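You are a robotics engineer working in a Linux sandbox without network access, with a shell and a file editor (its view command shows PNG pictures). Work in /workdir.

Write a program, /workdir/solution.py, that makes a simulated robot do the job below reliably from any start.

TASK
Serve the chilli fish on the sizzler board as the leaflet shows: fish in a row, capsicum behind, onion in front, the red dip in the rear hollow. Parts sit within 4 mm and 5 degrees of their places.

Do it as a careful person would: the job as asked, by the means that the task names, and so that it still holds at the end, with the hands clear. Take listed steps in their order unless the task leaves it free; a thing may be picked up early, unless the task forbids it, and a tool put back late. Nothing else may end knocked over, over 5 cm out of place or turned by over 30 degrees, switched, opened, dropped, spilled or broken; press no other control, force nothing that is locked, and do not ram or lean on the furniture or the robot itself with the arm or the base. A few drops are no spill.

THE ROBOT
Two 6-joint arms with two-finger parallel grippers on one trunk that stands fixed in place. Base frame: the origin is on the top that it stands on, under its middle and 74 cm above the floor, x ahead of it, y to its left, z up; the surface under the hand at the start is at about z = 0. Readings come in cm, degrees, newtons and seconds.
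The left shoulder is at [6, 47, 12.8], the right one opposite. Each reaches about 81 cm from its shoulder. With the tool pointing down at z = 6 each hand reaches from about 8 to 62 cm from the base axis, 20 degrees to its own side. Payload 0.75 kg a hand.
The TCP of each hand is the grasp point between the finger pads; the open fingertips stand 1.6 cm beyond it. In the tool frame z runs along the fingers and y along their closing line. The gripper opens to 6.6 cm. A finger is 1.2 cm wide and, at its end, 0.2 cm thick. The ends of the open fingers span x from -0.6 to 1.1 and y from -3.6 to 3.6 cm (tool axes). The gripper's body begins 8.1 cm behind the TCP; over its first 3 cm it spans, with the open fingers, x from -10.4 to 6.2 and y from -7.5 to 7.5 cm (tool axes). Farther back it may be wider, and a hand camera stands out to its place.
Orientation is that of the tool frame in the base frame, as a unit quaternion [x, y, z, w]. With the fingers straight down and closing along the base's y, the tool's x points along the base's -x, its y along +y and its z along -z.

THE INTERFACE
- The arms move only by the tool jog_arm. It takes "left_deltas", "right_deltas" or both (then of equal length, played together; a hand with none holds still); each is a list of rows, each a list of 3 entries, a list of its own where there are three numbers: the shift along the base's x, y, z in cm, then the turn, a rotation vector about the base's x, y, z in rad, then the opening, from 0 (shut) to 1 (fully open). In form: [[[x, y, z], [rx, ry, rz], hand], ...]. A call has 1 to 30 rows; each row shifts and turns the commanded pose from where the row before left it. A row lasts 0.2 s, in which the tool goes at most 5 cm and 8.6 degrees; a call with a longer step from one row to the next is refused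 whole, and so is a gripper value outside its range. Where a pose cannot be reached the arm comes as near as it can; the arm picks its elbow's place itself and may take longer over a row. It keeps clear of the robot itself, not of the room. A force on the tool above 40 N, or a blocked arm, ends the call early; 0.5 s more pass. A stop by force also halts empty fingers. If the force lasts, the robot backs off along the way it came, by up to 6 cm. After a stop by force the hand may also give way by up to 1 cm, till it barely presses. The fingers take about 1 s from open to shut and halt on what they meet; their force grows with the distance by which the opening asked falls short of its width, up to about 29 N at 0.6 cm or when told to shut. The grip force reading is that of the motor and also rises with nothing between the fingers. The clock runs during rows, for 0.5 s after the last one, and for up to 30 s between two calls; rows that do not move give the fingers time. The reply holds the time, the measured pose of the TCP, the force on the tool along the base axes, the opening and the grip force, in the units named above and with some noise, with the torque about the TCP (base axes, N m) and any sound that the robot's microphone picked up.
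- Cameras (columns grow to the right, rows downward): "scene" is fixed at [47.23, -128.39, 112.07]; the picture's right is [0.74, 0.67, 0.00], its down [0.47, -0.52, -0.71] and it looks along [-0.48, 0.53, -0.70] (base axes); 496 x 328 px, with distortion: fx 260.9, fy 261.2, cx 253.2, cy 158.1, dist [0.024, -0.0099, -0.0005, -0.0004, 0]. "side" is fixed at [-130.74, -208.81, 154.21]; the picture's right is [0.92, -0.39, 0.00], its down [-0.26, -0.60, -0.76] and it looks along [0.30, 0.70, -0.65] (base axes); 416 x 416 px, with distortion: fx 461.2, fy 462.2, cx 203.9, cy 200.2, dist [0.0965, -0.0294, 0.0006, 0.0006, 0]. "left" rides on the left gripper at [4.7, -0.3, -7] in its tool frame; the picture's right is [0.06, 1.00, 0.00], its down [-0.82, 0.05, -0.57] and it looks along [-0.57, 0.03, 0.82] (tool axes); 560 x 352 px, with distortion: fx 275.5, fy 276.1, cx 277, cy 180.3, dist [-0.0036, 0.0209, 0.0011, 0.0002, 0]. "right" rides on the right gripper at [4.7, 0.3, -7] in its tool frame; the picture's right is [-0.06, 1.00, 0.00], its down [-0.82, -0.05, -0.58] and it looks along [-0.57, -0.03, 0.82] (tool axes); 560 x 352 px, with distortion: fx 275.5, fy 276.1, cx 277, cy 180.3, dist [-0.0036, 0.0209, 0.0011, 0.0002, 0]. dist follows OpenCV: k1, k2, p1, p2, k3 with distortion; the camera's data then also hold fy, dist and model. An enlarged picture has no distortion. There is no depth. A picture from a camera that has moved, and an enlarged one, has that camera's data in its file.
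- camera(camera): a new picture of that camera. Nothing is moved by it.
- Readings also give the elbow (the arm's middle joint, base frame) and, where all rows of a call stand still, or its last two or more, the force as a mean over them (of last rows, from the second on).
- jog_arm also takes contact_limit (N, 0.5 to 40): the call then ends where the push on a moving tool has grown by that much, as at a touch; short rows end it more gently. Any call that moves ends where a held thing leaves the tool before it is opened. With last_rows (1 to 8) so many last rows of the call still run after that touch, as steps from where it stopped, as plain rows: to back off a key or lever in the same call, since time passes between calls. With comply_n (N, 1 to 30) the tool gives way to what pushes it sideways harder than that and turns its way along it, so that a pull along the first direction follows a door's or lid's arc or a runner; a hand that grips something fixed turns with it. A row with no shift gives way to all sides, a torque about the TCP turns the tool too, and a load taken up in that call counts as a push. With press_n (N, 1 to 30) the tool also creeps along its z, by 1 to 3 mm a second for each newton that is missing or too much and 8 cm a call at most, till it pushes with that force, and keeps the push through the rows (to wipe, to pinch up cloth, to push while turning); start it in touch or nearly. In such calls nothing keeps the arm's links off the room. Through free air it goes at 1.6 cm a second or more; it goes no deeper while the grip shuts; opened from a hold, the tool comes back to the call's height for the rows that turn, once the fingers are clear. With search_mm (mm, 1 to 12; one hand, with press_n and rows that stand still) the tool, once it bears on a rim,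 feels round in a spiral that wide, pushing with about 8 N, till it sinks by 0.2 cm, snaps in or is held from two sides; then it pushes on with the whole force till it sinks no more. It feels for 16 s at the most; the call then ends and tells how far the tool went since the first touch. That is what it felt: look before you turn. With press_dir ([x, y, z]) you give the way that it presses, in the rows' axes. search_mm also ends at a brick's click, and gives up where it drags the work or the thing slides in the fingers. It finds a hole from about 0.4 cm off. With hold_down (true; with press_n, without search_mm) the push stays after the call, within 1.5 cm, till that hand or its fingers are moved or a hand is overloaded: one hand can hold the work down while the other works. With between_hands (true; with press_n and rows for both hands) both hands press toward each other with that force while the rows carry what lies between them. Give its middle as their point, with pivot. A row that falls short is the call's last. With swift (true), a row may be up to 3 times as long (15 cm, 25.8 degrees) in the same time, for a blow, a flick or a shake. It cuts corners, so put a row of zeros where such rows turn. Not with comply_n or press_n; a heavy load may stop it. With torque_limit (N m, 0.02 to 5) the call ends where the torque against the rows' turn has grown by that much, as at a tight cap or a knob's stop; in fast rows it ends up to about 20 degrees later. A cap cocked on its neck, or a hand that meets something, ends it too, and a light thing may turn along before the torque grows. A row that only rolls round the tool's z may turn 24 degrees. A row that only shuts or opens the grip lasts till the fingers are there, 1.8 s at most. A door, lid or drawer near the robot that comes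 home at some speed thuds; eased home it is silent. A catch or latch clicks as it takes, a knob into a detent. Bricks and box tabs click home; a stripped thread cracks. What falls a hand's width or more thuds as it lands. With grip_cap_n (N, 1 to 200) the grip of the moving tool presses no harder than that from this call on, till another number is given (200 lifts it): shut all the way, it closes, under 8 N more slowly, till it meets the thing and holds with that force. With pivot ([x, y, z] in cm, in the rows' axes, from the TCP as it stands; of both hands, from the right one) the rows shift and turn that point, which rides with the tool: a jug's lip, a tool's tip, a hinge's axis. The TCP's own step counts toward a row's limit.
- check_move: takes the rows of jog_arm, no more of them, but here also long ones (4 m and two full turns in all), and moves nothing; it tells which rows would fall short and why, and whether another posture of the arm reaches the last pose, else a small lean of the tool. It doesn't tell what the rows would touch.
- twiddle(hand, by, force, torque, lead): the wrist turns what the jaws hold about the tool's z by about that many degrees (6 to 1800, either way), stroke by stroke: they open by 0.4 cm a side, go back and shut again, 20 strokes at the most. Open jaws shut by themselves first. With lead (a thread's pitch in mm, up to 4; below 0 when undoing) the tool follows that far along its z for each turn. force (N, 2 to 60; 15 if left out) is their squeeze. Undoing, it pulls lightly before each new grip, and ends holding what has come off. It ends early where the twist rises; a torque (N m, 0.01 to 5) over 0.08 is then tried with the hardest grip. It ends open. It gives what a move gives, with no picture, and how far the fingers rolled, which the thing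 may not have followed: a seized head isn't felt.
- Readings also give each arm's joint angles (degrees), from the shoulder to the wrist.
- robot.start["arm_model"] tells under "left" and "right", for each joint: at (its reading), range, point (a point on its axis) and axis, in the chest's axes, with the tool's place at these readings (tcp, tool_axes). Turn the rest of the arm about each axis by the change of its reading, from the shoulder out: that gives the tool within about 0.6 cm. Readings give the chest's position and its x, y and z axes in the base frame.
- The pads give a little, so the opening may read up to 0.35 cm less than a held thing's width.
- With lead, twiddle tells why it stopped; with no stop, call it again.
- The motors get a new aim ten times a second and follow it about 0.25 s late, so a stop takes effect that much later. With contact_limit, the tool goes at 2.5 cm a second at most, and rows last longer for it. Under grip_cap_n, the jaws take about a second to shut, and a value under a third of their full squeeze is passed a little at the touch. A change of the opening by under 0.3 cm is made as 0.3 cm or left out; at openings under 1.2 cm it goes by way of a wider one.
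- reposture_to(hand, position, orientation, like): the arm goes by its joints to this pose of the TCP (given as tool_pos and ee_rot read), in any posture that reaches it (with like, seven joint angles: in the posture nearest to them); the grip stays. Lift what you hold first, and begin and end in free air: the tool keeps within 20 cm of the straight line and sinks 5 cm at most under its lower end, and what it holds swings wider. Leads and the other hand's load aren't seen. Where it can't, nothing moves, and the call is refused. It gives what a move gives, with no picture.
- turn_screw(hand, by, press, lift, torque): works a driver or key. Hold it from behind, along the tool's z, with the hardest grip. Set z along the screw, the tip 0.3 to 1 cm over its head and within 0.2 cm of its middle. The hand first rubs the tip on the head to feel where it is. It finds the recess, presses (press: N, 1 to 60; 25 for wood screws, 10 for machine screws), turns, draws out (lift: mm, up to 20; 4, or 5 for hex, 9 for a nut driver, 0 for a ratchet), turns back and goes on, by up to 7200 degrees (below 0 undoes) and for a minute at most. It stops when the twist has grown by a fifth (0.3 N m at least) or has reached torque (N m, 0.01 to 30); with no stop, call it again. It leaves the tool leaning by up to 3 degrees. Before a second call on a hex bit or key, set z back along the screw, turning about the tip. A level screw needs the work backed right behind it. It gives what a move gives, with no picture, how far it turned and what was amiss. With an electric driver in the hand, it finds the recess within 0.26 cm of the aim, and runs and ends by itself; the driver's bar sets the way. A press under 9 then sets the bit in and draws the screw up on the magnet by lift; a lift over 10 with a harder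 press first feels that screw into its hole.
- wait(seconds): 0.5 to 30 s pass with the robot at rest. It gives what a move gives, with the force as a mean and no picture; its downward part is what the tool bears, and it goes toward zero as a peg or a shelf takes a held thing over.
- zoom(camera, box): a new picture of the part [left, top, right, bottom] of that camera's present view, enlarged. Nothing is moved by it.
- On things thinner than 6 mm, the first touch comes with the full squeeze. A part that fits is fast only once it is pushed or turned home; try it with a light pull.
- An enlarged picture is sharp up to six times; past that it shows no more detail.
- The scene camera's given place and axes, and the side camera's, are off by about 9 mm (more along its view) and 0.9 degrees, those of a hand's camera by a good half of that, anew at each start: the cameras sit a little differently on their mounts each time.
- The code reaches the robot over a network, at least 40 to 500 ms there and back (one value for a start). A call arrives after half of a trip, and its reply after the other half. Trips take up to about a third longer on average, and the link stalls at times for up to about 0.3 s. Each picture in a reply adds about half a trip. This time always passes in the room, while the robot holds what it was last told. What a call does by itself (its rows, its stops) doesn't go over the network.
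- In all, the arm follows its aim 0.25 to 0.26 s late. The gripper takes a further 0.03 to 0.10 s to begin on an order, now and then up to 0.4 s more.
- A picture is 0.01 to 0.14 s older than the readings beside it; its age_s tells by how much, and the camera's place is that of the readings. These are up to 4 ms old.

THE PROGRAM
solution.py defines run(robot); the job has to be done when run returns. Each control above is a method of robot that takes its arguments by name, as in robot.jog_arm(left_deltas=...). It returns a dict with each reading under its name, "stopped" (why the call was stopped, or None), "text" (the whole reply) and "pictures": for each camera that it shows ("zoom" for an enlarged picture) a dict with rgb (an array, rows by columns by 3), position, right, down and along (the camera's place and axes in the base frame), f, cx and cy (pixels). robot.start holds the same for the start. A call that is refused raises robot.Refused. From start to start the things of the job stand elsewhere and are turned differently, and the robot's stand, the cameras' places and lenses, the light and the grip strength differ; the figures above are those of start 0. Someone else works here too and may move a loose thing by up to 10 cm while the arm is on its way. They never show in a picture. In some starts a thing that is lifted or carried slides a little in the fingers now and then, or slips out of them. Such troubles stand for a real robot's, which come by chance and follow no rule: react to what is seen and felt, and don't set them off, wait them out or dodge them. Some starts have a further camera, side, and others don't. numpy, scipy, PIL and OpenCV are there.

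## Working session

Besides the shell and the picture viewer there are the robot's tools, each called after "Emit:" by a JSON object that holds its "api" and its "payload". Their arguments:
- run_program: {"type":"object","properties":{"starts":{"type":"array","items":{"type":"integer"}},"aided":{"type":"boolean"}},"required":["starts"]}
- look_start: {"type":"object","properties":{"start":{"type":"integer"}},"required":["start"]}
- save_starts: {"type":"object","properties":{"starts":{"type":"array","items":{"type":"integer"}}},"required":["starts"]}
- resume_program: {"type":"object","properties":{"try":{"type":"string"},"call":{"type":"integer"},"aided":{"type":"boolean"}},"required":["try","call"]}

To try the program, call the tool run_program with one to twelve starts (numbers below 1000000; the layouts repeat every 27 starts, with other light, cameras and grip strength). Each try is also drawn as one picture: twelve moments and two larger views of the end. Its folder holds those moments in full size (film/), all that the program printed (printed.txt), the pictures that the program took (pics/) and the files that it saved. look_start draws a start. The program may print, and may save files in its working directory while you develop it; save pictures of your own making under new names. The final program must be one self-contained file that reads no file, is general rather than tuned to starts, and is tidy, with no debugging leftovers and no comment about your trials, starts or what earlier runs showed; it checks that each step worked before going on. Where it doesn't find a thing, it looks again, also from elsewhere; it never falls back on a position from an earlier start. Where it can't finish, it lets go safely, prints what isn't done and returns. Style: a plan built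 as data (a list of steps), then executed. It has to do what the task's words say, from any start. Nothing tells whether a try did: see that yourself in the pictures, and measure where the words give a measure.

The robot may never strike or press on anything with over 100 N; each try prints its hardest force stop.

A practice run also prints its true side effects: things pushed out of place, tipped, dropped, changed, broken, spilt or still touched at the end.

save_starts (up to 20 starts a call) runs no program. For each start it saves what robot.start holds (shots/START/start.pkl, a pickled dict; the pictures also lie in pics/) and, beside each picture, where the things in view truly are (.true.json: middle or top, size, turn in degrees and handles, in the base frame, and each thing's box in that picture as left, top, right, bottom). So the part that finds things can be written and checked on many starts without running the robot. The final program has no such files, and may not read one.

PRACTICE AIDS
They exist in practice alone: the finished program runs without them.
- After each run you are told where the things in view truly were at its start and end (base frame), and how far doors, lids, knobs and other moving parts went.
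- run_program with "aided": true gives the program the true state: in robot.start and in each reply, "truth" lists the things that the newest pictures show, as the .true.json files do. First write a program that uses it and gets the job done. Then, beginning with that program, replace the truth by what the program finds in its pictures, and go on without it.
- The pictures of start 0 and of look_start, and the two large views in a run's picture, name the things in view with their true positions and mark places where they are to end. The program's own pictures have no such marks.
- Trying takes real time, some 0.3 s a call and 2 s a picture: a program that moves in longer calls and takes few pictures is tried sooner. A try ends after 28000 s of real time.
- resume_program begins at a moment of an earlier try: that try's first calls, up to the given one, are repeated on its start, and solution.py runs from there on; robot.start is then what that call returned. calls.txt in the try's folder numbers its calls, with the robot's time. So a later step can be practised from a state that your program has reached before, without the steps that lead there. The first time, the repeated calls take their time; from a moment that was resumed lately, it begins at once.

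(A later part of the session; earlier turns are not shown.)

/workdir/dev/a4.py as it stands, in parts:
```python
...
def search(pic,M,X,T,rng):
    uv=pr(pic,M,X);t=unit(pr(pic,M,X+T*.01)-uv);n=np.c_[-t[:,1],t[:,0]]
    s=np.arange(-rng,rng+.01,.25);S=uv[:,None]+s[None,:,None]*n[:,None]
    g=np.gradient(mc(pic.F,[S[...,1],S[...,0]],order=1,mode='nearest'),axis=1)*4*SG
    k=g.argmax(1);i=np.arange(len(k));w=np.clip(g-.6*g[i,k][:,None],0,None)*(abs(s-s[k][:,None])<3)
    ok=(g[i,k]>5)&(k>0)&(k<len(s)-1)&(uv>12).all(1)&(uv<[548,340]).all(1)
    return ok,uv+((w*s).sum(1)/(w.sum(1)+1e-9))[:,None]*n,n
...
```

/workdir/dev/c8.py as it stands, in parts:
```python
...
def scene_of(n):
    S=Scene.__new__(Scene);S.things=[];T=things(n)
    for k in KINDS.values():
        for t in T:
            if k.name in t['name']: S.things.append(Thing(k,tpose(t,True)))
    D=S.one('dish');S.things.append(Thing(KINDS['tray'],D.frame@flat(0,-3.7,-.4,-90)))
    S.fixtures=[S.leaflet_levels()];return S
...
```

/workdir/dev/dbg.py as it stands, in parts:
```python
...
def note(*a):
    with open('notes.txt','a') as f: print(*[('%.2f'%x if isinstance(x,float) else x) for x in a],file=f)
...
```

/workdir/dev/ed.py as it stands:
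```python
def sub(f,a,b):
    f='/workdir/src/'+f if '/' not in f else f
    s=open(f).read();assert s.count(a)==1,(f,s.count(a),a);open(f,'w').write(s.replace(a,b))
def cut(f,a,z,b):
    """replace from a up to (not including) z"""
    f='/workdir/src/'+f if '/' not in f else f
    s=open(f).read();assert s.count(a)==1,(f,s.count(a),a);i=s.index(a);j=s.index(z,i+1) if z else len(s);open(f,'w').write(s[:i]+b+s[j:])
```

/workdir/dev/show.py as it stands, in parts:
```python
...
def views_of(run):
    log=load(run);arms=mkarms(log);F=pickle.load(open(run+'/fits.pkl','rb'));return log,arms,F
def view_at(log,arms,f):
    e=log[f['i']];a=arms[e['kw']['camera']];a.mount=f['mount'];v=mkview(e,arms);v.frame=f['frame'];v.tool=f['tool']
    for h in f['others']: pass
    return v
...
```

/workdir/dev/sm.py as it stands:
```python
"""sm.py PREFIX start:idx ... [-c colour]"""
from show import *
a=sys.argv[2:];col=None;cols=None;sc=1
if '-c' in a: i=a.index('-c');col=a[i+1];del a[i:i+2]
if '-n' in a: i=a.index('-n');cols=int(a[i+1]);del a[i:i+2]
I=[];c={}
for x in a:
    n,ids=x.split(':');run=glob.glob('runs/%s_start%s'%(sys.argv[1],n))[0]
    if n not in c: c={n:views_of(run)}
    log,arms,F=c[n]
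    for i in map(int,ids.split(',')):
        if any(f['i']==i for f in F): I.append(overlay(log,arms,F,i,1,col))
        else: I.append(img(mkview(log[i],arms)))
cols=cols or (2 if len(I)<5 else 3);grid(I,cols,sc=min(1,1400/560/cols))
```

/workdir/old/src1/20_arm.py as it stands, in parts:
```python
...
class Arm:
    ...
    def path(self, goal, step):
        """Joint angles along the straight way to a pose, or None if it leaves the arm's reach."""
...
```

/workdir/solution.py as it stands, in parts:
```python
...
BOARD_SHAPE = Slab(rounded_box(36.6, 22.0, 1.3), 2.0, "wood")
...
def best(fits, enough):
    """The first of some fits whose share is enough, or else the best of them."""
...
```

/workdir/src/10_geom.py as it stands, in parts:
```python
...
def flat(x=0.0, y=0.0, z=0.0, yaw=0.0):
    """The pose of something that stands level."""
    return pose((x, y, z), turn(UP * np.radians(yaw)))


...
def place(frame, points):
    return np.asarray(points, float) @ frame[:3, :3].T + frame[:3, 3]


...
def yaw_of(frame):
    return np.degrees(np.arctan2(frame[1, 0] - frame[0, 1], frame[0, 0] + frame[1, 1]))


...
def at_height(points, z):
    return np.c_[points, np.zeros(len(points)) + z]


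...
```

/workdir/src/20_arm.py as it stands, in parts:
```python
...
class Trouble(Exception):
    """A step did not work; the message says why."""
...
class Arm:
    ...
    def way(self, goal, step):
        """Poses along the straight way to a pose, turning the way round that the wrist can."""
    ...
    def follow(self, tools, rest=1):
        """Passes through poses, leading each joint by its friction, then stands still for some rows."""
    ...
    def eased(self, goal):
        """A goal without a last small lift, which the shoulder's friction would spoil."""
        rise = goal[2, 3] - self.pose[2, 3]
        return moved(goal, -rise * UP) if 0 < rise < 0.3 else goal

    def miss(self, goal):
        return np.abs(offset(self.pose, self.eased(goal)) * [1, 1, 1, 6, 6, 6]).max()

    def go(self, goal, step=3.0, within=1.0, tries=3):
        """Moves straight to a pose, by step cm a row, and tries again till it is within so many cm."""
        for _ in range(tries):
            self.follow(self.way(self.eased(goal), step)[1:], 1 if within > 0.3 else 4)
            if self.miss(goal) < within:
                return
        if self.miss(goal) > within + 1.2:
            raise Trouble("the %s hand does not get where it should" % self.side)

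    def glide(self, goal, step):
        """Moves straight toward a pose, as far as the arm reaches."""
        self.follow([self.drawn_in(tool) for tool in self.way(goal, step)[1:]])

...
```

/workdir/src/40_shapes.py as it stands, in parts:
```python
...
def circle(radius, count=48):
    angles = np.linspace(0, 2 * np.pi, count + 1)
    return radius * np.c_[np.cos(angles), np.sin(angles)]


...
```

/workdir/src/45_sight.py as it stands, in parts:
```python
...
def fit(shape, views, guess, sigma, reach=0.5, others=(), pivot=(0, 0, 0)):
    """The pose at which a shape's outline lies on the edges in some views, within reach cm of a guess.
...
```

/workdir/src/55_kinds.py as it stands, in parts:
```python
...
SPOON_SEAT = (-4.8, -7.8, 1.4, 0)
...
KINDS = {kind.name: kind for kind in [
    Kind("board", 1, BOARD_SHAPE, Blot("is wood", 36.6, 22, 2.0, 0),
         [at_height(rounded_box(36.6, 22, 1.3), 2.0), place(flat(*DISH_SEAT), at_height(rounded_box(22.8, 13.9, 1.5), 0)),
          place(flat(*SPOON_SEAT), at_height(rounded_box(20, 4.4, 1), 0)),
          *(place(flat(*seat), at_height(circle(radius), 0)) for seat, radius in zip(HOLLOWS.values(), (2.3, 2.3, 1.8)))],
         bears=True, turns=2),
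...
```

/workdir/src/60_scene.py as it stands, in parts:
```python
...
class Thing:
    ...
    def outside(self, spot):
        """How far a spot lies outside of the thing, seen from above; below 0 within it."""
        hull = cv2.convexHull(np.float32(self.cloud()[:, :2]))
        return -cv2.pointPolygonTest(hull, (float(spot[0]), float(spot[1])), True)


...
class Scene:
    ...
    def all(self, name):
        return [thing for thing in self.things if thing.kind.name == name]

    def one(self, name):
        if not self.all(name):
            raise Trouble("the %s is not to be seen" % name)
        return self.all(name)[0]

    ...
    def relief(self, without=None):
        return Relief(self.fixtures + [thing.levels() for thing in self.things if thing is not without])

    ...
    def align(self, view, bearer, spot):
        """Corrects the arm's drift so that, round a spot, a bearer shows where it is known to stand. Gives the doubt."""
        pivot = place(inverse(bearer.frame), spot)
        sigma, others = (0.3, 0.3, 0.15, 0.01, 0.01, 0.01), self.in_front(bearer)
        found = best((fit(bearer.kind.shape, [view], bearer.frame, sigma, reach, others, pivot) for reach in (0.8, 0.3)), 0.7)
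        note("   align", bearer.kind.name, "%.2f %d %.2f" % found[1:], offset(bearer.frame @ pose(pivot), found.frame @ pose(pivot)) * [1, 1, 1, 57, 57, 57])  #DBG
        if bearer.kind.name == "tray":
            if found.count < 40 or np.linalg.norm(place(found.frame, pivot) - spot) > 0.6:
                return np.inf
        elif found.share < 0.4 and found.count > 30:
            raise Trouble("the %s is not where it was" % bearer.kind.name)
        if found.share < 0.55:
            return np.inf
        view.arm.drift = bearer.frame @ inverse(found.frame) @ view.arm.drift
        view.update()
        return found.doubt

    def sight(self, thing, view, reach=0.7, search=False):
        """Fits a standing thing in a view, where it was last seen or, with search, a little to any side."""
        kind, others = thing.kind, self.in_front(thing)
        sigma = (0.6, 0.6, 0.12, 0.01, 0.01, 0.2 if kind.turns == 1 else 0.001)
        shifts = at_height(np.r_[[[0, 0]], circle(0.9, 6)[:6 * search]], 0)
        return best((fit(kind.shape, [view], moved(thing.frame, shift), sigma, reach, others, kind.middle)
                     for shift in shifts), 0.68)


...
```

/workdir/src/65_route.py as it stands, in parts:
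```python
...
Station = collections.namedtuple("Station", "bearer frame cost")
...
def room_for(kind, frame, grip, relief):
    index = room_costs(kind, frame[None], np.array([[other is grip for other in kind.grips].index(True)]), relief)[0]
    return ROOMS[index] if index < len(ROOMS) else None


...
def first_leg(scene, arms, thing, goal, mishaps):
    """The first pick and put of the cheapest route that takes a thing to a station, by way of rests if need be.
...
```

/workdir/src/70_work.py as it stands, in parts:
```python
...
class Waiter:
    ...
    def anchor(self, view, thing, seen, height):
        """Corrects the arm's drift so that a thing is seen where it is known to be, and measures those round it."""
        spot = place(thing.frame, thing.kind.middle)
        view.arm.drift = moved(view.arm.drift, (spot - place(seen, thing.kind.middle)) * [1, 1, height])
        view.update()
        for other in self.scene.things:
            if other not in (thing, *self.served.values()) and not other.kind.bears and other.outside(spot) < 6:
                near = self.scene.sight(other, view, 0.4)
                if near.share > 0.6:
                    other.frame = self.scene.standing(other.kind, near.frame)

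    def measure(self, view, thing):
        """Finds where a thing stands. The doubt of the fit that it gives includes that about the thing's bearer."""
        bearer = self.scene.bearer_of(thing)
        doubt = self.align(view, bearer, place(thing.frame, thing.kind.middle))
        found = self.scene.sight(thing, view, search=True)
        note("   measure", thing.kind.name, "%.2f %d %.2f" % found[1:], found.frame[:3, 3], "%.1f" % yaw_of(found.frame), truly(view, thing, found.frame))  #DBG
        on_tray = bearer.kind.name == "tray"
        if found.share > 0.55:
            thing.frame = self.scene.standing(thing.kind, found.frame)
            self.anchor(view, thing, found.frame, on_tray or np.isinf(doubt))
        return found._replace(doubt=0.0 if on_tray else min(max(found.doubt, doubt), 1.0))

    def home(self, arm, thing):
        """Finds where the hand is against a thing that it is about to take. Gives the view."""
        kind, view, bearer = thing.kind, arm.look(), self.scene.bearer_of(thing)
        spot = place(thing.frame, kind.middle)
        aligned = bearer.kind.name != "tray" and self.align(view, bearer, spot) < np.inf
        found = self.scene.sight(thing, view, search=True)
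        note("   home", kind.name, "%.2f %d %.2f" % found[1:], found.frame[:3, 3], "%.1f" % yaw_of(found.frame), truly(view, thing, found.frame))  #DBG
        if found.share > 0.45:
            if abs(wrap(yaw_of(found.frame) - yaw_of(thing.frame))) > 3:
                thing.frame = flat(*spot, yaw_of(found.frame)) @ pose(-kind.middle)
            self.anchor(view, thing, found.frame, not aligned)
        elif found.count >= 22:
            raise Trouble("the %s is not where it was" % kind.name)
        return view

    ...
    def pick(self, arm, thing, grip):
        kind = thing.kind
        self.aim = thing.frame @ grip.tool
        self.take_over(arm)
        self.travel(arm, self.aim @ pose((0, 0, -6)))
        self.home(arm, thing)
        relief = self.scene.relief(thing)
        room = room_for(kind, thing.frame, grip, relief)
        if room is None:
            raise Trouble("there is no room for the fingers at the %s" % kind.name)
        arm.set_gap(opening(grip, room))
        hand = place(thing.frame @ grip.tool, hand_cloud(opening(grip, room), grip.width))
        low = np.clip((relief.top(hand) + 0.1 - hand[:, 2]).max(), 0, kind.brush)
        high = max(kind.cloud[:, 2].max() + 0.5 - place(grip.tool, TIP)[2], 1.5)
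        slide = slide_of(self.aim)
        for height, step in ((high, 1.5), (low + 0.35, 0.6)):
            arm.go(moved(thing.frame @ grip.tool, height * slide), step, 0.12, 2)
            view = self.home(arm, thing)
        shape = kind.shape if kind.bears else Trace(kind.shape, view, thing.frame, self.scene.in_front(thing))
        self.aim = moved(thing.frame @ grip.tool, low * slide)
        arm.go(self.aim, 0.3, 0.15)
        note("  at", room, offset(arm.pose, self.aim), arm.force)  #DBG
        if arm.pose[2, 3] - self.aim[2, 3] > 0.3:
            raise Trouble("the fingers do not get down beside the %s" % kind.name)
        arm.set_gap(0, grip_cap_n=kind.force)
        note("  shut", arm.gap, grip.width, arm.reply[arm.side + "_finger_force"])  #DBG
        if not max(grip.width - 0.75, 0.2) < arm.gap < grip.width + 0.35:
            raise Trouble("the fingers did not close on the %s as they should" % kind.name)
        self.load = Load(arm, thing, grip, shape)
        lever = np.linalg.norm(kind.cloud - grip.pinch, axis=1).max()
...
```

View /workdir/pics/m.png

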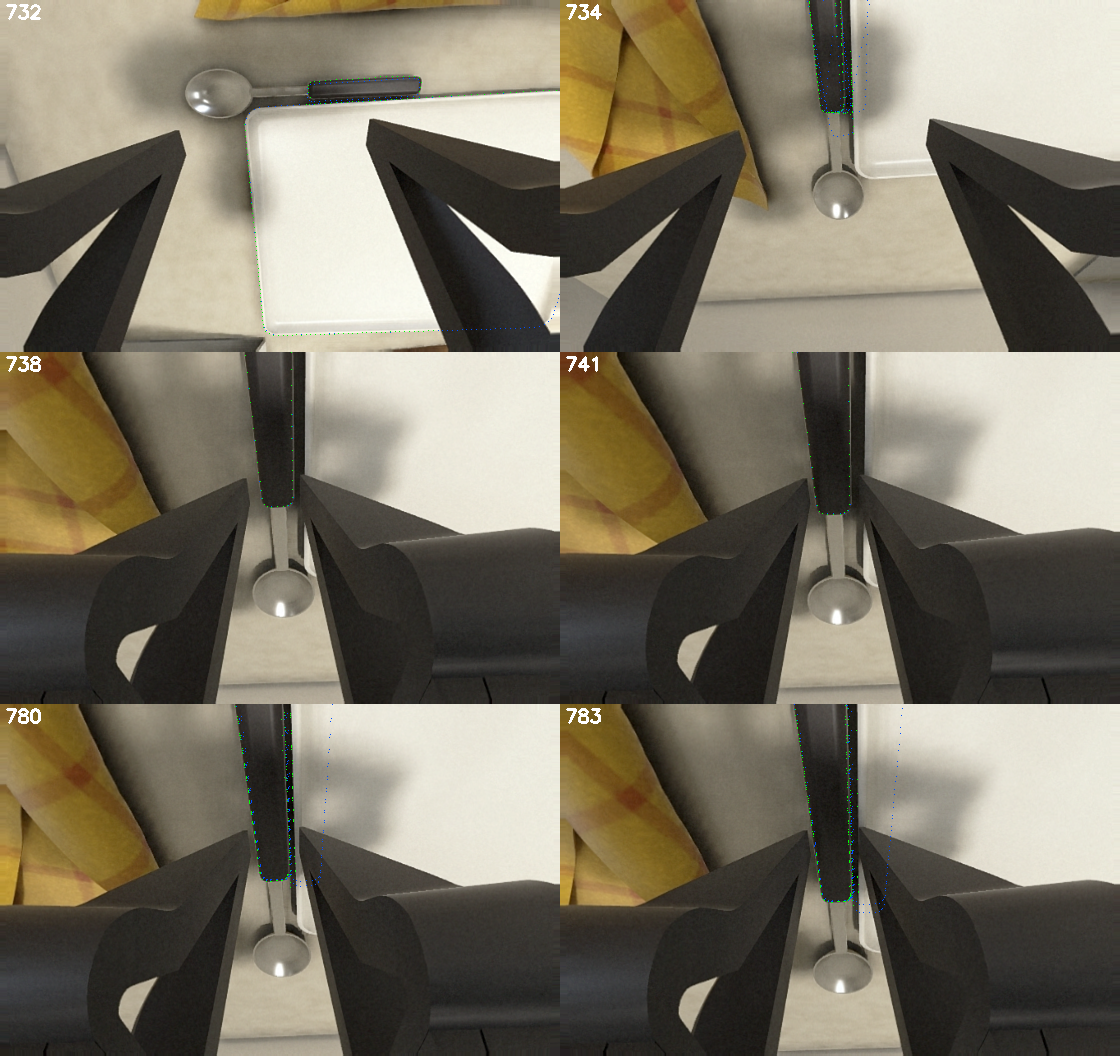

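```bash
cd /workdir && cat runs/019_*/notes.txt runs/020_*/notes.txt | grep "^  at " | python3 -c "
import sys,re,numpy as np
R=[]
for l in sys.stdin:
    a=re.findall(r'\[(.*?)\]',l);o=np.array(a[0].split(),float);f=np.array(a[1].split(),float);R.append([float(re.search(r'opening=([\d.]+)',l).group(1)),*o[:3],*f])
R=np.array(R);np.set_printoptions(precision=2,suppress=True)
print(len(R),np.percentile(R[:,6],[0,5,50,90,97]));print(R[(R[:,6]>5)|(R[:,3]<-.2)])
import collections;print(collections.Counter(R[:,0]))"
cat > dev/z3.py <<'E'
from c8 import *
for n in range(27):
    S=scene_of(n);t=S.one('spoon');b=S.one('board');G=Station(b,b.frame@flat(*SPOON_SEAT),0.)
    g=first_leg(S,arms,t,G,[]);tr=min(S.all('tray'),key=lambda x:x.frame[1,3])
    print(n,t.frame[:3,3],'%d'%yaw_of(t.frame),'gap %.1f'%(tr.outside(place(t.frame,[3,0,0]))-.67),'cost %.1f'%g.cost,g.arm.side,g.grip.pinch,room_for(t.kind,t.frame,g.grip,S.relief(t)),flush=True)
E
python3 dev/z3.py
```

```text
402 [-1.7 -0.7  1.1  2.   3.8]
[[ 0.7   0.01  0.26 -0.36  2.   -4.3  -0.2 ]
 [ 0.7   0.07  0.16 -0.25  2.   -5.5  -0.7 ]
 [ 0.45 -0.08  0.08 -0.28 -3.7   2.6  18.8 ]
 [ 0.7   0.02  0.17 -0.3  -1.9   3.8  -0.7 ]
 [ 0.7  -0.05  0.21 -0.47 -0.8   0.5  -1.2 ]
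 [ 0.7   0.04 -0.02  0.27 -0.4  -1.3   7.2 ]
 [ 0.7   0.09 -0.07  0.04  0.7   0.1   5.3 ]
 [ 0.2  -0.34 -0.07 -0.7  -8.5   1.1  38.4 ]
 [ 0.2  -0.17  0.03 -0.29 -2.7  -5.6  16.6 ]
 [ 0.7  -0.06 -0.14  0.2   0.4  -0.9   5.8 ]
 [ 0.7  -0.07 -0.    0.08  0.2   0.1   6.3 ]
 [ 0.7  -0.09  0.13 -0.33  0.8  -0.5  -0.7 ]
 [ 0.7  -0.03  0.05 -0.1   0.5  -5.2   6.9 ]]
Counter({np.float64(0.7): 361, np.float64(0.45): 34, np.float64(0.2): 5, np.float64(0.27): 2})
0 [ 42.3 -29.8   0.4] -178 gap -4.9 cost 10.8 right [3.8 0.  0.9] Room(opening=0.7, keep=0.35, cost=0.0)
1 [ 43.1 -39.4   0.4] -180 gap -4.9 cost 5.7 right [2.3 0.  0.9] Room(opening=0.7, keep=0.35, cost=0.0)
2 [ 43.3 -37.5   0.4] -178 gap -4.8 cost 8.1 right [2.3 0.  0.9] Room(opening=0.7, keep=0.35, cost=0.0)
3 [ 42.  -33.3   0.4] 180 gap -4.9 cost 7.1 right [2.3 0.  0.9] Room(opening=0.7, keep=0.35, cost=0.0)
4 [ 43.  -40.1   0.4] -177 gap -4.9 cost 5.6 right [2.3 0.  0.9] Room(opening=0.7, keep=0.35, cost=0.0)
5 [ 43.2 -36.3   0.4] 179 gap -4.9 cost 7.0 right [2.3 0.  0.9] Room(opening=0.7, keep=0.35, cost=0.0)
6 [ 38.2 -45.3   0.4] -179 gap -4.9 cost 5.2 right [2.3 0.  0.9] Room(opening=0.7, keep=0.35, cost=0.0)
7 [ 42.  -43.3   0.4] -180 gap -4.9 cost 5.1 right [2.3 0.  0.9] Room(opening=0.7, keep=0.35, cost=0.0)
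8 [ 37.  -43.3   0.4] -180 gap -4.9 cost 5.4 right [2.3 0.  0.9] Room(opening=0.7, keep=0.35, cost=0.0)
9 [ 47.7 -43.7   0. ] 179 gap 0.5 cost 15.7 right [2.3 0.  0.9] Room(opening=0.2, keep=-0.3, cost=10.0)
10 [ 41.2 -28.    0.4] 179 gap -4.8 cost 8.7 right [2.3 0.  0.9] Room(opening=0.7, keep=0.35, cost=0.0)
11 [ 42.  -33.3   0.4] -180 gap -4.9 cost 8.1 right [2.3 0.  0.9] Room(opening=0.7, keep=0.35, cost=0.0)
12 [ 41.5 -34.6   0.4] 179 gap -4.8 cost 7.1 right [2.3 0.  0.9] Room(opening=0.7, keep=0.35, cost=0.0)
13 [ 37.  -43.3   0.4] -180 gap 64.0 cost 5.3 right [2.3 0.  0.9] Room(opening=0.7, keep=0.35, cost=0.0)
14 [ 42.9 -34.7   0.4] -177 gap -4.8 cost 7.5 right [2.3 0.  0.9] Room(opening=0.7, keep=0.35, cost=0.0)
15 [ 41.8 -31.4   0.4] 178 gap -4.9 cost 9.6 right [2.3 0.  0.9] Room(opening=0.7, keep=0.35, cost=0.0)
16 [ 42.  -38.3   0.4] -180 gap -4.9 cost 5.8 right [2.3 0.  0.9] Room(opening=0.7, keep=0.35, cost=0.0)
17 [ 43.3 -35.    0.4] -177 gap -4.9 cost 7.0 right [2.3 0.  0.9] Room(opening=0.7, keep=0.35, cost=0.0)
18 [ 42.  -33.3   0.4] -180 gap -4.9 cost 7.0 right [2.3 0.  0.9] Room(opening=0.7, keep=0.35, cost=0.0)
19 [ 42.  -37.2   0.4] -179 gap -4.9 cost 5.7 right [2.3 0.  0.9] Room(opening=0.7, keep=0.35, cost=0.0)
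20 [ 36.7 -48.    0.4] 178 gap -4.8 cost 5.9 right [2.3 0.  0.9] Room(opening=0.7, keep=0.35, cost=0.0)
21 [ 42.  -38.3   0.4] -180 gap -4.9 cost 6.0 right [2.3 0.  0.9] Room(opening=0.7, keep=0.35, cost=0.0)
22 [ 41.2 -37.1   0.4] 179 gap -4.9 cost 8.1 right [2.3 0.  0.9] Room(opening=0.7, keep=0.35, cost=0.0)
23 [ 42.  -38.3   0.4] -180 gap -4.9 cost 6.1 right [2.3 0.  0.9] Room(opening=0.7, keep=0.35, cost=0.0)
24 [ 42.  -28.3   0.4] -180 gap -4.9 cost 9.5 right [2.3 0.  0.9] Room(opening=0.7, keep=0.35, cost=0.0)
25 [ 42.  -23.3   0.4] -180 gap -4.9 cost inf left [-0.7  0.   0.7] Room(opening=0.7, keep=0.35, cost=0.0)
26 [ 44.6 -33.4   0.4] 161 gap -2.9 cost 8.9 right [3.8 0.  0.9] Room(opening=0.7, keep=0.35, cost=0.0)
```

```bash
cd /workdir && cat dev/lg.py; python3 dev/lg.py 020 43 704 712; grep -n "^  at .*-0\.[34][0-9]\? " runs/019_*/notes.txt runs/020_*/notes.txt | cut -c1-200
```

```text
"""lg.py RUN START FROM TO : calls"""
import pickle,sys,numpy as np
np.set_printoptions(precision=2,suppress=True,linewidth=200)
L=pickle.load(open('/workdir/runs/%s_start%s/log.pkl'%tuple(sys.argv[1:3]),'rb'))
for i in range(int(sys.argv[3]),int(sys.argv[4])+1):
    e=L[i];kw=e['kw'];o=e['out']
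    if e['call']!='jog_arm': print(i,e['call'],kw);continue
    h='left' if 'left_deltas' in kw else 'right';R=kw[h+'_deltas']
    print(i,h[0],len(R),np.sum([r[0] for r in R],0),'g%.2f'%R[-1][2],'->',np.array(o[h+'_tool_pos']),np.array(o[h+'_joint angles'])[[0,1,3,5]],'F',np.array(o[h+'_contact_force']),o[h+'_finger_gap'],o[h+'_finger_force'],(o['stopped'] or '')[:60])
704 camera {'camera': 'left'}
705 l 7 [0.21 0.44 0.69] g0.42 -> [26.32  5.98  3.93] [64.1 26.1 90.1 62.9] F [ 1.7 -4.6 -0.9] 2.78 0.1 
706 camera {'camera': 'left'}
707 l 7 [-0.18 -0.81 -1.9 ] g0.42 -> [26.18  5.54  3.22] [64.4 27.5 89.3 62.8] F [-1.3  4.  -0.4] 2.78 0.1 
708 l 5 [ 0.09 -0.3   0.01] g0.42 -> [26.28  5.22  3.17] [64.5 27.8 88.7 62.5] F [-0.8  1.8 -0.2] 2.78 0.0 
709 l 6 [ 0.08 -0.18  2.12] g0.42 -> [26.34  5.14  3.81] [64.5 27.1 88.6 62.8] F [ 0.8 -0.5 -0.7] 2.78 0.0 
710 l 3 [0 0 0] g0.42 -> [26.34  5.12  3.85] [64.5 27.1 88.6 62.8] F [ 0.4 -1.3 -0.8] 2.78 0.1 
711 l 6 [-0.1   0.22  5.05] g0.42 -> [26.35  5.18  8.64] [64.5 23.7 84.4 70.6] F [-0.3  1.4 -1.6] 2.78 0.1 
712 l 18 [16.86  8.98 12.61] g0.42 -> [43.22 13.71 22.93] [ 42.3  30.9  44.8 103.3] F [-4.8  4.9 -3. ] 2.78 0.0 
runs/019_start10/notes.txt:94:  at Room(opening=0.7, keep=0.35, cost=0.0) [ 0.01  0.26 -0.36  0.01  0.01  0.  ] [ 2.  -4.3 -0.2]
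runs/019_start10/notes.txt:216:  at Room(opening=0.7, keep=0.35, cost=0.0) [-0.04  0.03  0.08 -0.    0.    0.  ] [ 0.6 -0.3  1.8]
runs/019_start10/notes.txt:899:  at Room(opening=0.7, keep=0.35, cost=0.0) [-0.02 -0.08  0.05 -0.    0.    0.  ] [-0.3  0.8  1.4]
runs/019_start2/notes.txt:219:  at Room(opening=0.7, keep=0.35, cost=0.0) [ 0.02  0.1   0.06  0.    0.   -0.  ] [-0.3  0.6  1.5]
runs/019_start2/notes.txt:278:  at Room(opening=0.7, keep=0.35, cost=0.0) [-0.04  0.01 -0.03 -0.    0.    0.01] [-0.8 -0.4  1.9]
runs/019_start2/notes.txt:928:  at Room(opening=0.7, keep=0.35, cost=0.0) [ 0.1  -0.06  0.08 -0.   -0.01  0.  ] [-1.5 -0.3  0.3]
runs/019_start2/notes.txt:1104:  at Room(opening=0.7, keep=0.35, cost=0.0) [ 0.01 -0.02 -0.02 -0.   -0.   -0.  ] [ 0.6 -0.3  1.9]
runs/019_start21/notes.txt:194:  at Room(opening=0.7, keep=0.35, cost=0.0) [ 0.   -0.06 -0.02  0.   -0.   -0.  ] [ 0.9 -0.3  2.4]
runs/019_start21/notes.txt:592:  at Room(opening=0.7, keep=0.35, cost=0.0) [ 0.01  0.09  0.15  0.    0.   -0.01] [ 0.8 -0.3  1.2]
runs/019_start21/notes.txt:718:  at Room(opening=0.7, keep=0.35, cost=0.0) [ 0.   -0.09 -0.03  0.    0.   -0.  ] [ 0.7 -0.4  1. ]
runs/019_start26/notes.txt:49:  at Room(opening=0.45, keep=0.2, cost=0.6) [ 0.08  0.12  0.04  0.   -0.   -0.  ] [-0.4  0.5  1.5]
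runs/019_start26/notes.txt:169:  at Room(opening=0.7, keep=0.35, cost=0.0) [ 0.07 -0.05  0.07 -0.   -0.   -0.  ] [ 0.4 -0.3  1. ]
runs/019_start26/notes.txt:692:  at Room(opening=0.7, keep=0.35, cost=0.0) [ 0.08  0.08  0.03  0.   -0.    0.  ] [-0.3  0.7  0.7]
runs/019_start4/notes.txt:304:  at Room(opening=0.7, keep=0.35, cost=0.0) [ 0.03 -0.04  0.03  0.   -0.01 -0.  ] [-0.5 -0.3  2.1]
runs/019_start4/notes.txt:458:  at Room(opening=0.7, keep=0.35, cost=0.0) [-0.04 -0.03 -0.11 -0.   -0.   -0.01] [ 0.8 -0.4  1.6]
runs/019_start4/notes.txt:511:  at Room(opening=0.7, keep=0.35, cost=0.0) [ 0.02  0.01 -0.03  0.    0.    0.  ] [ 0.  -0.4  1.4]
runs/019_start9/notes.txt:124:  at Room(opening=0.7, keep=0.35, cost=0.0) [ 0.02  0.17 -0.3   0.   -0.    0.01] [-1.9  3.8 -0.7]
runs/019_start9/notes.txt:180:  at Room(opening=0.7, keep=0.35, cost=0.0) [-0.05  0.21 -0.47  0.    0.    0.  ] [-0.8  0.5 -1.2]
runs/019_start9/notes.txt:780:  at Room(opening=0.7, keep=0.35, cost=0.0) [ 0.07  0.01  0.09 -0.    0.    0.  ] [-0.1 -0.4  2. ]
runs/020_start33/notes.txt:48:  at Room(opening=0.45, keep=0.2, cost=0.6) [ 0.07  0.03  0.08 -0.   -0.01  0.  ] [-0.4  0.4  1.5]
runs/020_start33/notes.txt:205:  at Room(opening=0.7, keep=0.35, cost=0.0) [ 0.05 -0.06  0.04 -0.   -0.   -0.01] [ 0.3 -0.4  1.5]
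runs/020_start33/notes.txt:330:  at Room(opening=0.7, keep=0.35, cost=0.0) [-0.06  0.02  0.07 -0.   -0.   -0.  ] [-0.3  2.5  1.5]
runs/020_start33/notes.txt:1108:  at Room(opening=0.7, keep=0.35, cost=0.0) [ 0.06  0.08 -0.02  0.   -0.    0.  ] [-0.4 -0.2  1.8]
runs/020_start34/notes.txt:203:  at Room(opening=0.7, keep=0.35, cost=0.0) [-0.03  0.05 -0.06  0.    0.    0.  ] [-0.2 -0.3  1.5]
runs/020_start34/notes.txt:246:  at Room(opening=0.7, keep=0.35, cost=0.0) [-0.08  0.01  0.11 -0.    0.   -0.  ] [-1.9 -0.4  0.8]
runs/020_start34/notes.txt:463:  at Room(opening=0.7, keep=0.35, cost=0.0) [ 0.04 -0.02  0.27 -0.01 -0.    0.  ] [-0.4 -1.3  7.2]
runs/020_start34/notes.txt:681:  at Room(opening=0.7, keep=0.35, cost=0.0) [-0.02 -0.02 -0.02  0.    0.   -0.  ] [-0.4 -0.5  1.4]
runs/020_start35/notes.txt:403:  at Room(opening=0.7, keep=0.35, cost=0.0) [-0.06  0.04 -0.06 -0.    0.    0.  ] [-0.3 -0.4  0.2]
runs/020_start35/notes.txt:579:  at Room(opening=0.7, keep=0.35, cost=0.0) [-0.04 -0.01 -0.03  0.   -0.01  0.  ] [-0.4 -0.3  1.3]
runs/020_start36/notes.txt:288:  at Room(opening=0.7, keep=0.35, cost=0.0) [ 0.   -0.08 -0.11 -0.   -0.    0.  ] [-0.4 -0.6  1.3]
runs/020_start36/notes.txt:577:  at Room(opening=0.2, keep=-0.3, cost=10.0) [-0.34 -0.07 -0.7  -0.    0.02  0.  ] [-8.5  1.1 38.4]
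runs/020_start38/notes.txt:281:  at Room(opening=0.7, keep=0.35, cost=0.0) [ 0.04  0.07 -0.06  0.   -0.    0.  ] [-0.4 -0.7  1.6]
runs/020_start38/notes.txt:407:  at Room(opening=0.7, keep=0.35, cost=0.0) [-0.06 -0.03 -0.12  0.   -0.   -0.  ] [-0.3 -0.2  0.6]
runs/020_start38/notes.txt:554:  at Room(opening=0.7, keep=0.35, cost=0.0) [-0.07  0.13  0.04 -0.    0.   -0.  ] [-0.3  1.5  1.3]
runs/020_start39/notes.txt:204:  at Room(opening=0.7, keep=0.35, cost=0.0) [-0.06 -0.13  0.03 -0.01 -0.    0.  ] [-1.  -0.4  1.2]
runs/020_start39/notes.txt:360:  at Room(opening=0.7, keep=0.35, cost=0.0) [-0.09 -0.02 -0.    0.   -0.   -0.  ] [ 0.6 -0.4  1.7]
runs/020_start39/notes.txt:513:  at Room(opening=0.7, keep=0.35, cost=0.0) [-0.04  0.13  0.17  0.   -0.   -0.  ] [-0.3 -1.7  1. ]
runs/020_start43/notes.txt:274:  at Room(opening=0.7, keep=0.35, cost=0.0) [ 0.05  0.01  0.06  0.   -0.01 -0.  ] [-0.3 -0.5  1.3]
runs/020_start43/notes.txt:582:  at Room(opening=0.7, keep=0.35, cost=0.0) [-0.09  0.13 -0.33  0.01  0.    0.  ] [ 0.8 -0.5 -0.7]
runs/020_start44/notes.txt:373:  at Room(opening=0.7, keep=0.35, cost=0.0) [ 0.02  0.14 -0.03  0.   -0.    0.  ] [-0.3 -0.6  0.8]
runs/020_start44/notes.txt:606:  at Room(opening=0.7, keep=0.35, cost=0.0) [-0.03 -0.04  0.12 -0.   -0.    0.  ] [-0.9 -0.4  1.1]
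runs/020_start44/notes.txt:730:  at Room(opening=0.7, keep=0.35, cost=0.0) [-0.01  0.09 -0.11 -0.    0.01  0.  ] [ 0.5 -0.4  1.9]
runs/020_start45/notes.txt:512:  at Room(opening=0.7, keep=0.35, cost=0.0) [-0.07 -0.01  0.1  -0.01 -0.    0.  ] [-0.3  1.2  0.8]
runs/020_start45/notes.txt:647:  at Room(opening=0.7, keep=0.35, cost=0.0) [-0.05  0.1  -0.02  0.    0.    0.01] [-0.4 -0.2  1. ]
runs/020_start51/notes.txt:164:  at Room(opening=0.7, keep=0.35, cost=0.0) [ 0.01  0.01 -0.04  0.   -0.   -0.  ] [-0.3  0.4  2.4]
```

```bash
cd /workdir && python3 dev/lg.py 020 36 776 792; cat > dev/z4.py <<'E'
from show import *
import lib
lib.note=lambda *a:None
log,arms,F=views_of('runs/020_start36')
for i in (777,780,783):
    for f in [f for f in F if f['i']==i and f['kind']=='spoon']:
        v=view_at(log,arms,f);r=fit(KINDS['spoon'].shape,[v],f['guess'],f['sigma'],f['reach'],(),f['pivot'])
        print(i,f['guess'][:3,3],f['found'][0][:3,3],np.array(f['found'][1:]),r.frame[:3,3],np.array(r[1:]))
E
python3 dev/z4.py
```

```text
776 r 21 [-6.03  2.05 -6.29] g1.00 -> [ 43.3  -43.32   8.41] [  6.    2.9 115.9  50.4] F [ 2.3  1.2 -1.5] 6.6 0.1 
777 camera {'camera': 'right'}
778 r 3 [0 0 0] g0.27 -> [ 43.14 -43.39   8.41] [  5.9   2.7 116.1  50.7] F [ 1.1  0.6 -1.6] 1.8 0.1 
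779 r 7 [ 0.75 -0.19 -5.47] g0.27 -> [ 44.06 -43.49   4.08] [  5.7   8.6 118.1  42.4] F [0.4 0.6 1.9] 1.8 0.1 
780 camera {'camera': 'right'}
781 r 6 [-0.31  0.02 -0.99] g0.27 -> [ 43.92 -43.59   3.11] [  5.7   9.6 118.9  40.8] F [1.2 0.6 5. ] 1.8 0.1 
782 r 5 [0.06 0.1  1.12] g0.27 -> [ 43.75 -43.55   3.11] [  5.8   9.5 118.9  41.3] F [3.7 0.8 0.7] 1.8 0.1 
783 camera {'camera': 'right'}
784 r 10 [ 1.06  1.37 -1.19] g0.27 -> [ 44.7  -42.41   3.09] [  7.5  10.8 117.1  41.1] F [-4.6 -2.4  9. ] 1.77 0.0 
785 r 6 [-0.07  0.18 -0.34] g0.27 -> [ 44.79 -42.33   3.07] [  7.6  11.  116.9  41.1] F [-4.6 -3.1 11.2] 1.77 0.1 
786 r 6 [-0.44  0.04 -0.52] g0.27 -> [ 44.8  -42.28   3.05] [  7.6  11.1 116.9  41. ] F [-2.7 -5.6 16.6] 1.77 0.2 
787 r 3 [0 0 0] g0.00 -> [ 44.91 -42.33   3.07] [  7.5  11.1 116.8  40.8] F [-2.7 -5.  15.2] 1.32 13.1 
788 r 7 [0.45 0.07 6.3 ] g0.00 -> [ 44.25 -41.94   6.68] [  8.2   7.1 114.   49.5] F [ 1.2  0.5 -2.8] 1.32 12.9 
789 r 3 [ 0.63 -0.52  1.18] g0.00 -> [ 45.03 -42.31   7.73] [  7.3   6.5 112.6  49.9] F [ 0.7  0.2 -2.4] 1.32 13.3 
790 camera {'camera': 'right'}
791 r 4 [-0.19 -0.02  4.44] g0.00 -> [ 45.08 -42.44  12.11] [  7.1   3.  108.   58. ] F [ 0.1 -0.6 -3.2] 1.32 13.6 
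792 r 23 [-18.35  47.4    0.17] g0.00 -> [27.22  4.74 13.32] [65.7 36.7 54.  80. ] F [-3.  -5.4 -1.3] 1.32 13.2 
777 [ 47.61  -43.689   0.   ] [ 47.416 -43.822   0.087] [ 0.817 35.     0.093] [ 47.416 -43.822   0.087] [ 0.817 35.     0.093]
780 [ 47.61  -43.689   0.   ] [ 47.458 -43.732   0.119] [ 0.583 38.     0.115] [ 47.458 -43.732   0.119] [ 0.583 38.     0.115]
780 [ 48.51  -43.689   0.   ] [ 47.51  -43.778   0.072] [ 0.546 37.     0.117] [ 47.51  -43.778   0.072] [ 0.546 37.     0.117]
780 [ 48.06  -42.909   0.   ] [ 48.105 -42.42    0.002] [ 0.577 31.     0.579] [ 48.105 -42.42    0.002] [ 0.577 31.     0.579]
780 [ 47.16  -42.909   0.   ] [ 47.759 -42.414   0.027] [ 0.566 30.     0.537] [ 47.759 -42.414   0.027] [ 0.566 30.     0.537]
780 [ 46.71  -43.689   0.   ] [ 47.381 -43.746   0.184] [ 0.641 37.     0.108] [ 47.381 -43.746   0.184] [ 0.641 37.     0.108]
780 [ 47.16  -44.468   0.   ] [ 47.443 -43.729   0.132] [ 0.611 37.     0.115] [ 47.443 -43.729   0.132] [ 0.611 37.     0.115]
780 [ 48.06  -44.468   0.   ] [ 47.581 -43.773   0.02 ] [ 0.565 37.     0.125] [ 47.581 -43.773   0.02 ] [ 0.565 37.     0.125]
783 [ 47.61  -43.689   0.   ] [ 47.635 -43.758  -0.   ] [ 0.555 38.     0.141] [ 47.635 -43.758  -0.   ] [ 0.555 38.     0.141]
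783 [ 48.51  -43.689   0.   ] [ 47.761 -43.797  -0.099] [ 0.575 40.     0.131] [ 47.761 -43.797  -0.099] [ 0.575 40.     0.131]
783 [ 48.06  -42.909   0.   ] [ 48.498 -42.428   0.023] [ 0.619 30.     0.195] [ 48.498 -42.428   0.023] [ 0.619 30.     0.195]
783 [ 47.16  -42.909   0.   ] [ 47.907 -42.416   0.038] [ 0.613 28.     0.322] [ 47.907 -42.416   0.038] [ 0.613 28.     0.322]
783 [ 46.71  -43.689   0.   ] [ 47.409 -43.715   0.167] [ 0.532 38.     0.133] [ 47.409 -43.715   0.167] [ 0.532 38.     0.133]
783 [ 47.16  -44.468   0.   ] [ 47.555 -43.74    0.058] [ 0.525 38.     0.14 ] [ 47.555 -43.74    0.058] [ 0.525 38.     0.14 ]
783 [ 48.06  -44.468   0.   ] [ 47.775 -43.807  -0.11 ] [ 0.614 40.     0.127] [ 47.775 -43.807  -0.11 ] [ 0.614 40.     0.127]
```

```bash
cd /workdir && python3 - <<'E'
import sys;sys.path.insert(0,'dev')
from ed import *
sub('60_scene.py','''    def sight(self, thing, view, reach=0.7, search=False):
        """Fits a standing thing in a view, where it was last seen or, with search, a little to any side."""''','''    def sight(self, thing, view, enough=-1, reach=0.7):
        """Fits a standing thing in a view where it was last seen; if not enough of it fits, a little to any side."""''')
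sub('60_scene.py','''        shifts = at_height(np.r_[[[0, 0]], circle(0.9, 6)[:6 * search]], 0)
''','''        shifts = at_height(np.r_[[[0, 0]], circle(0.9, 6)[:6]], 0)
''')
sub('60_scene.py','for shift in shifts), 0.68)','for shift in shifts), enough)')
sub('70_work.py','self.scene.sight(other, view, 0.4)','self.scene.sight(other, view, reach=0.4)')
sub('70_work.py','''        found = self.scene.sight(thing, view, search=True)
        note("   measure"''','''        found = self.scene.sight(thing, view, 0.68)
        note("   measure"''')
sub('70_work.py','''        found = self.scene.sight(thing, view, search=True)
        note("   home"''','''        found = self.scene.sight(thing, view, enough)
        note("   home"''')
sub('70_work.py','def home(self, arm, thing):','def home(self, arm, thing, enough):')
sub('70_work.py','        self.home(arm, thing)\n','        self.home(arm, thing, 0.68)\n')
sub('70_work.py','view = self.home(arm, thing)\n','view = self.home(arm, thing, 0.45)\n')
sub('70_work.py','arm.go(self.aim, 0.3, 0.15)\n','arm.go(self.aim, 0.3, 0.15, 4, press=kind.force + 3)\n')
cut('20_arm.py','    def go(self','    def glide','''    def go(self, goal, step=3.0, within=1.0, tries=3, press=np.inf):
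        """Moves straight to a pose, by step cm a row, and tries again till it is within so many cm or presses down."""
        for _ in range(tries):
            self.follow(self.way(self.eased(goal), step)[1:], 1 if within > 0.3 else 4)
            if self.miss(goal) < within or self.force[2] > press:
                break
        if self.miss(goal) > within + 1.2:
            raise Trouble("the %s hand does not get where it should" % self.side)

''')
E
grep -n "sight(" src/*.py dev/*.py | cut -c1-120; python3 dev/sm.py 020 34:482,489,490,491 -n 2 2>&1 | tail -3; python3 dev/lg.py 020 34 484 492
```

```text
src/60_scene.py:213:    def sight(self, thing, view, enough=-1, reach=0.7):
src/70_work.py:160:                near = self.scene.sight(other, view, reach=0.4)
src/70_work.py:168:        found = self.scene.sight(thing, view, 0.68)
src/70_work.py:181:        found = self.scene.sight(thing, view, enough)
src/70_work.py:402:                near = self.scene.sight(other, view)
dev/z2.py:15:for v in V: print(S.sight(t,v)[1:])
    h=h or e['kw']['camera'];a=arms[h];a.read(e.get('state',e['out']));P=e['out']['pictures'];v=View(rgb(P.get('zoom') or P[h]),a);v.file=(P.get('zoom') or P[h])['file'];v.tag=e['tag'];return v
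           ~~~~~~~^^^^^^^^^^
KeyError: 'camera'
484 r 5 [ 0.   -0.15  0.85] g0.00 -> [ 28.39 -10.23   4.52] [59.7 22.2 95.3 63.6] F [ 1.1  1.5 -0.8] 2.2 3.2 
485 r 7 [-0.14 -0.2  -1.95] g0.00 -> [ 28.44 -10.16   3.82] [59.7 22.7 96.1 61.9] F [-0.6  0.6  4.4] 2.2 3.7 
486 r 3 [0 0 0] g0.58 -> [ 28.47 -10.16   3.82] [59.7 22.7 96.1 61.9] F [-0.7 -1.3  0.2] 3.91 0.0 
487 r 6 [0.29 0.46 4.7 ] g0.58 -> [ 28.5  -10.11   6.49] [59.7 20.7 93.5 66.7] F [-0.9 -0.4 -1.9] 3.91 0.0 
488 r 7 [-2.63 -0.31  1.92] g0.58 -> [ 26.17 -10.12   9.16] [ 68.   11.  104.3  56.8] F [2.6 3.2 0.5] 3.91 0.1 
489 r 3 [0 0 0] g1.00 -> [ 26.12 -10.11   9.18] [ 68.1  11.  104.3  56.8] F [ 1.4  2.1 -1.1] 6.61 0.1 
490 camera {'camera': 'right'}
491 r 3 [0 0 0] g1.00 -> [ 26.11 -10.13   9.19] [ 68.1  11.  104.4  56.8] F [ 1.1  3.3 -1.1] 6.61 0.1 
492 r 6 [0.14 0.12 5.37] g1.00 -> [ 26.19 -10.1   13.93] [68.1  7.9 98.8 65.2] F [-0.6 -0.1 -2.1] 6.61 0.1 
```

```bash
cd /workdir && python3 dev/sm.py 020 34:482,490 -n 2; cp pics/m.png pics/m1.png; python3 dev/sm.py 020 34:482,490 -c wood -n 2; python3 -c "
import cv2,numpy as np
cv2.imwrite('/workdir/pics/m.png',np.vstack([cv2.imread('/workdir/pics/m1.png'),cv2.imread('/workdir/pics/m.png')]))"
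```

```text
(no output)
```

View /workdir/pics/m.png

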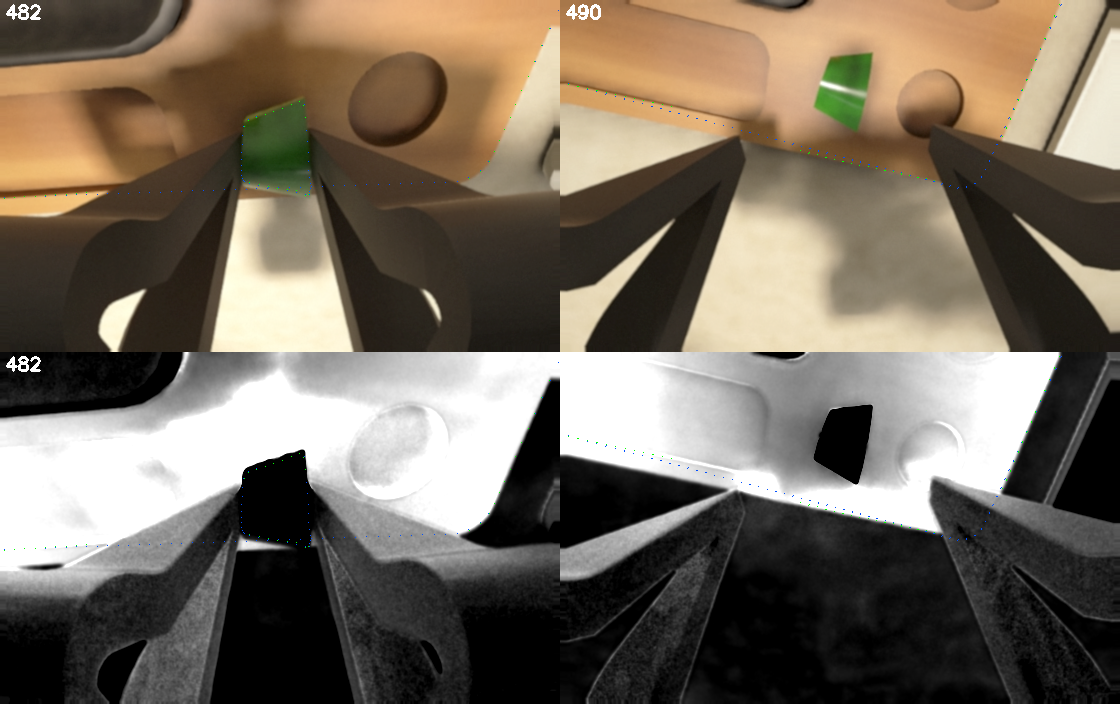

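```bash
cd /workdir && python3 - <<'E'
import sys;sys.path.insert(0,'dev')
from ed import *
sub('60_scene.py','''        found = best((fit(bearer.kind.shape, [view], bearer.frame, sigma, reach, others, pivot) for reach in (0.8, 0.3)), 0.7)
''','''        reaches = (0.8, 0.3, 1.5) if bearer.kind.name == "board" else (0.8, 0.3)
        found = best((fit(bearer.kind.shape, [view], bearer.frame, sigma, reach, others, pivot) for reach in reaches), 0.7)
''')
E
cat > dev/z5.py <<'E'
from show import *
import lib
lib.note=lambda *a:None
log,arms,F=views_of('runs/020_start34')
f=[f for f in F if f['i']==490 and f['kind']=='board'][0];v=view_at(log,arms,f)
for r in (.8,.3,1.5): print(r,np.array(fit(BOARD_SHAPE,[v],f['guess'],f['sigma'],r,(),f['pivot'])[1:]))
E
python3 dev/z5.py; python3 dev/c8.py 25 7; dev/mk2.sh; python3 -m pyflakes solution.py 2>/dev/null | head; rm -rf old/src_021; cp -r src old/src_021
```

```text
0.8 [ 0.342 56.     0.108]
0.3 [ 0.343 57.     0.108]
1.5 [ 0.956 54.     0.108]
25 36s  |dis6 l18 |fis6 l20 |fis10 l30 |fis11 r10>b l0 |fis11 r10>b l0 |fis11 r0>t l10 |cap11 r0>t l10 |cap12 r10>t l10 |oni12 r10>b l10 |oni13 r10>b l0 |soy5 l0 |chi6 l10 |spo13 r0>t l20 |lim5 l0
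7 32s  |dis14 l22 |fis10 r30 |fis8 r30 |fis6 r20 |fis5 r10 |fis8 r10 |cap12 r0>b l20 |cap9 r20 |oni13 r0>b l20 |oni12 r0>b r0 |soy12 l20>b r0 |chi12 l20>b r0 |spo5 r0 |none
```

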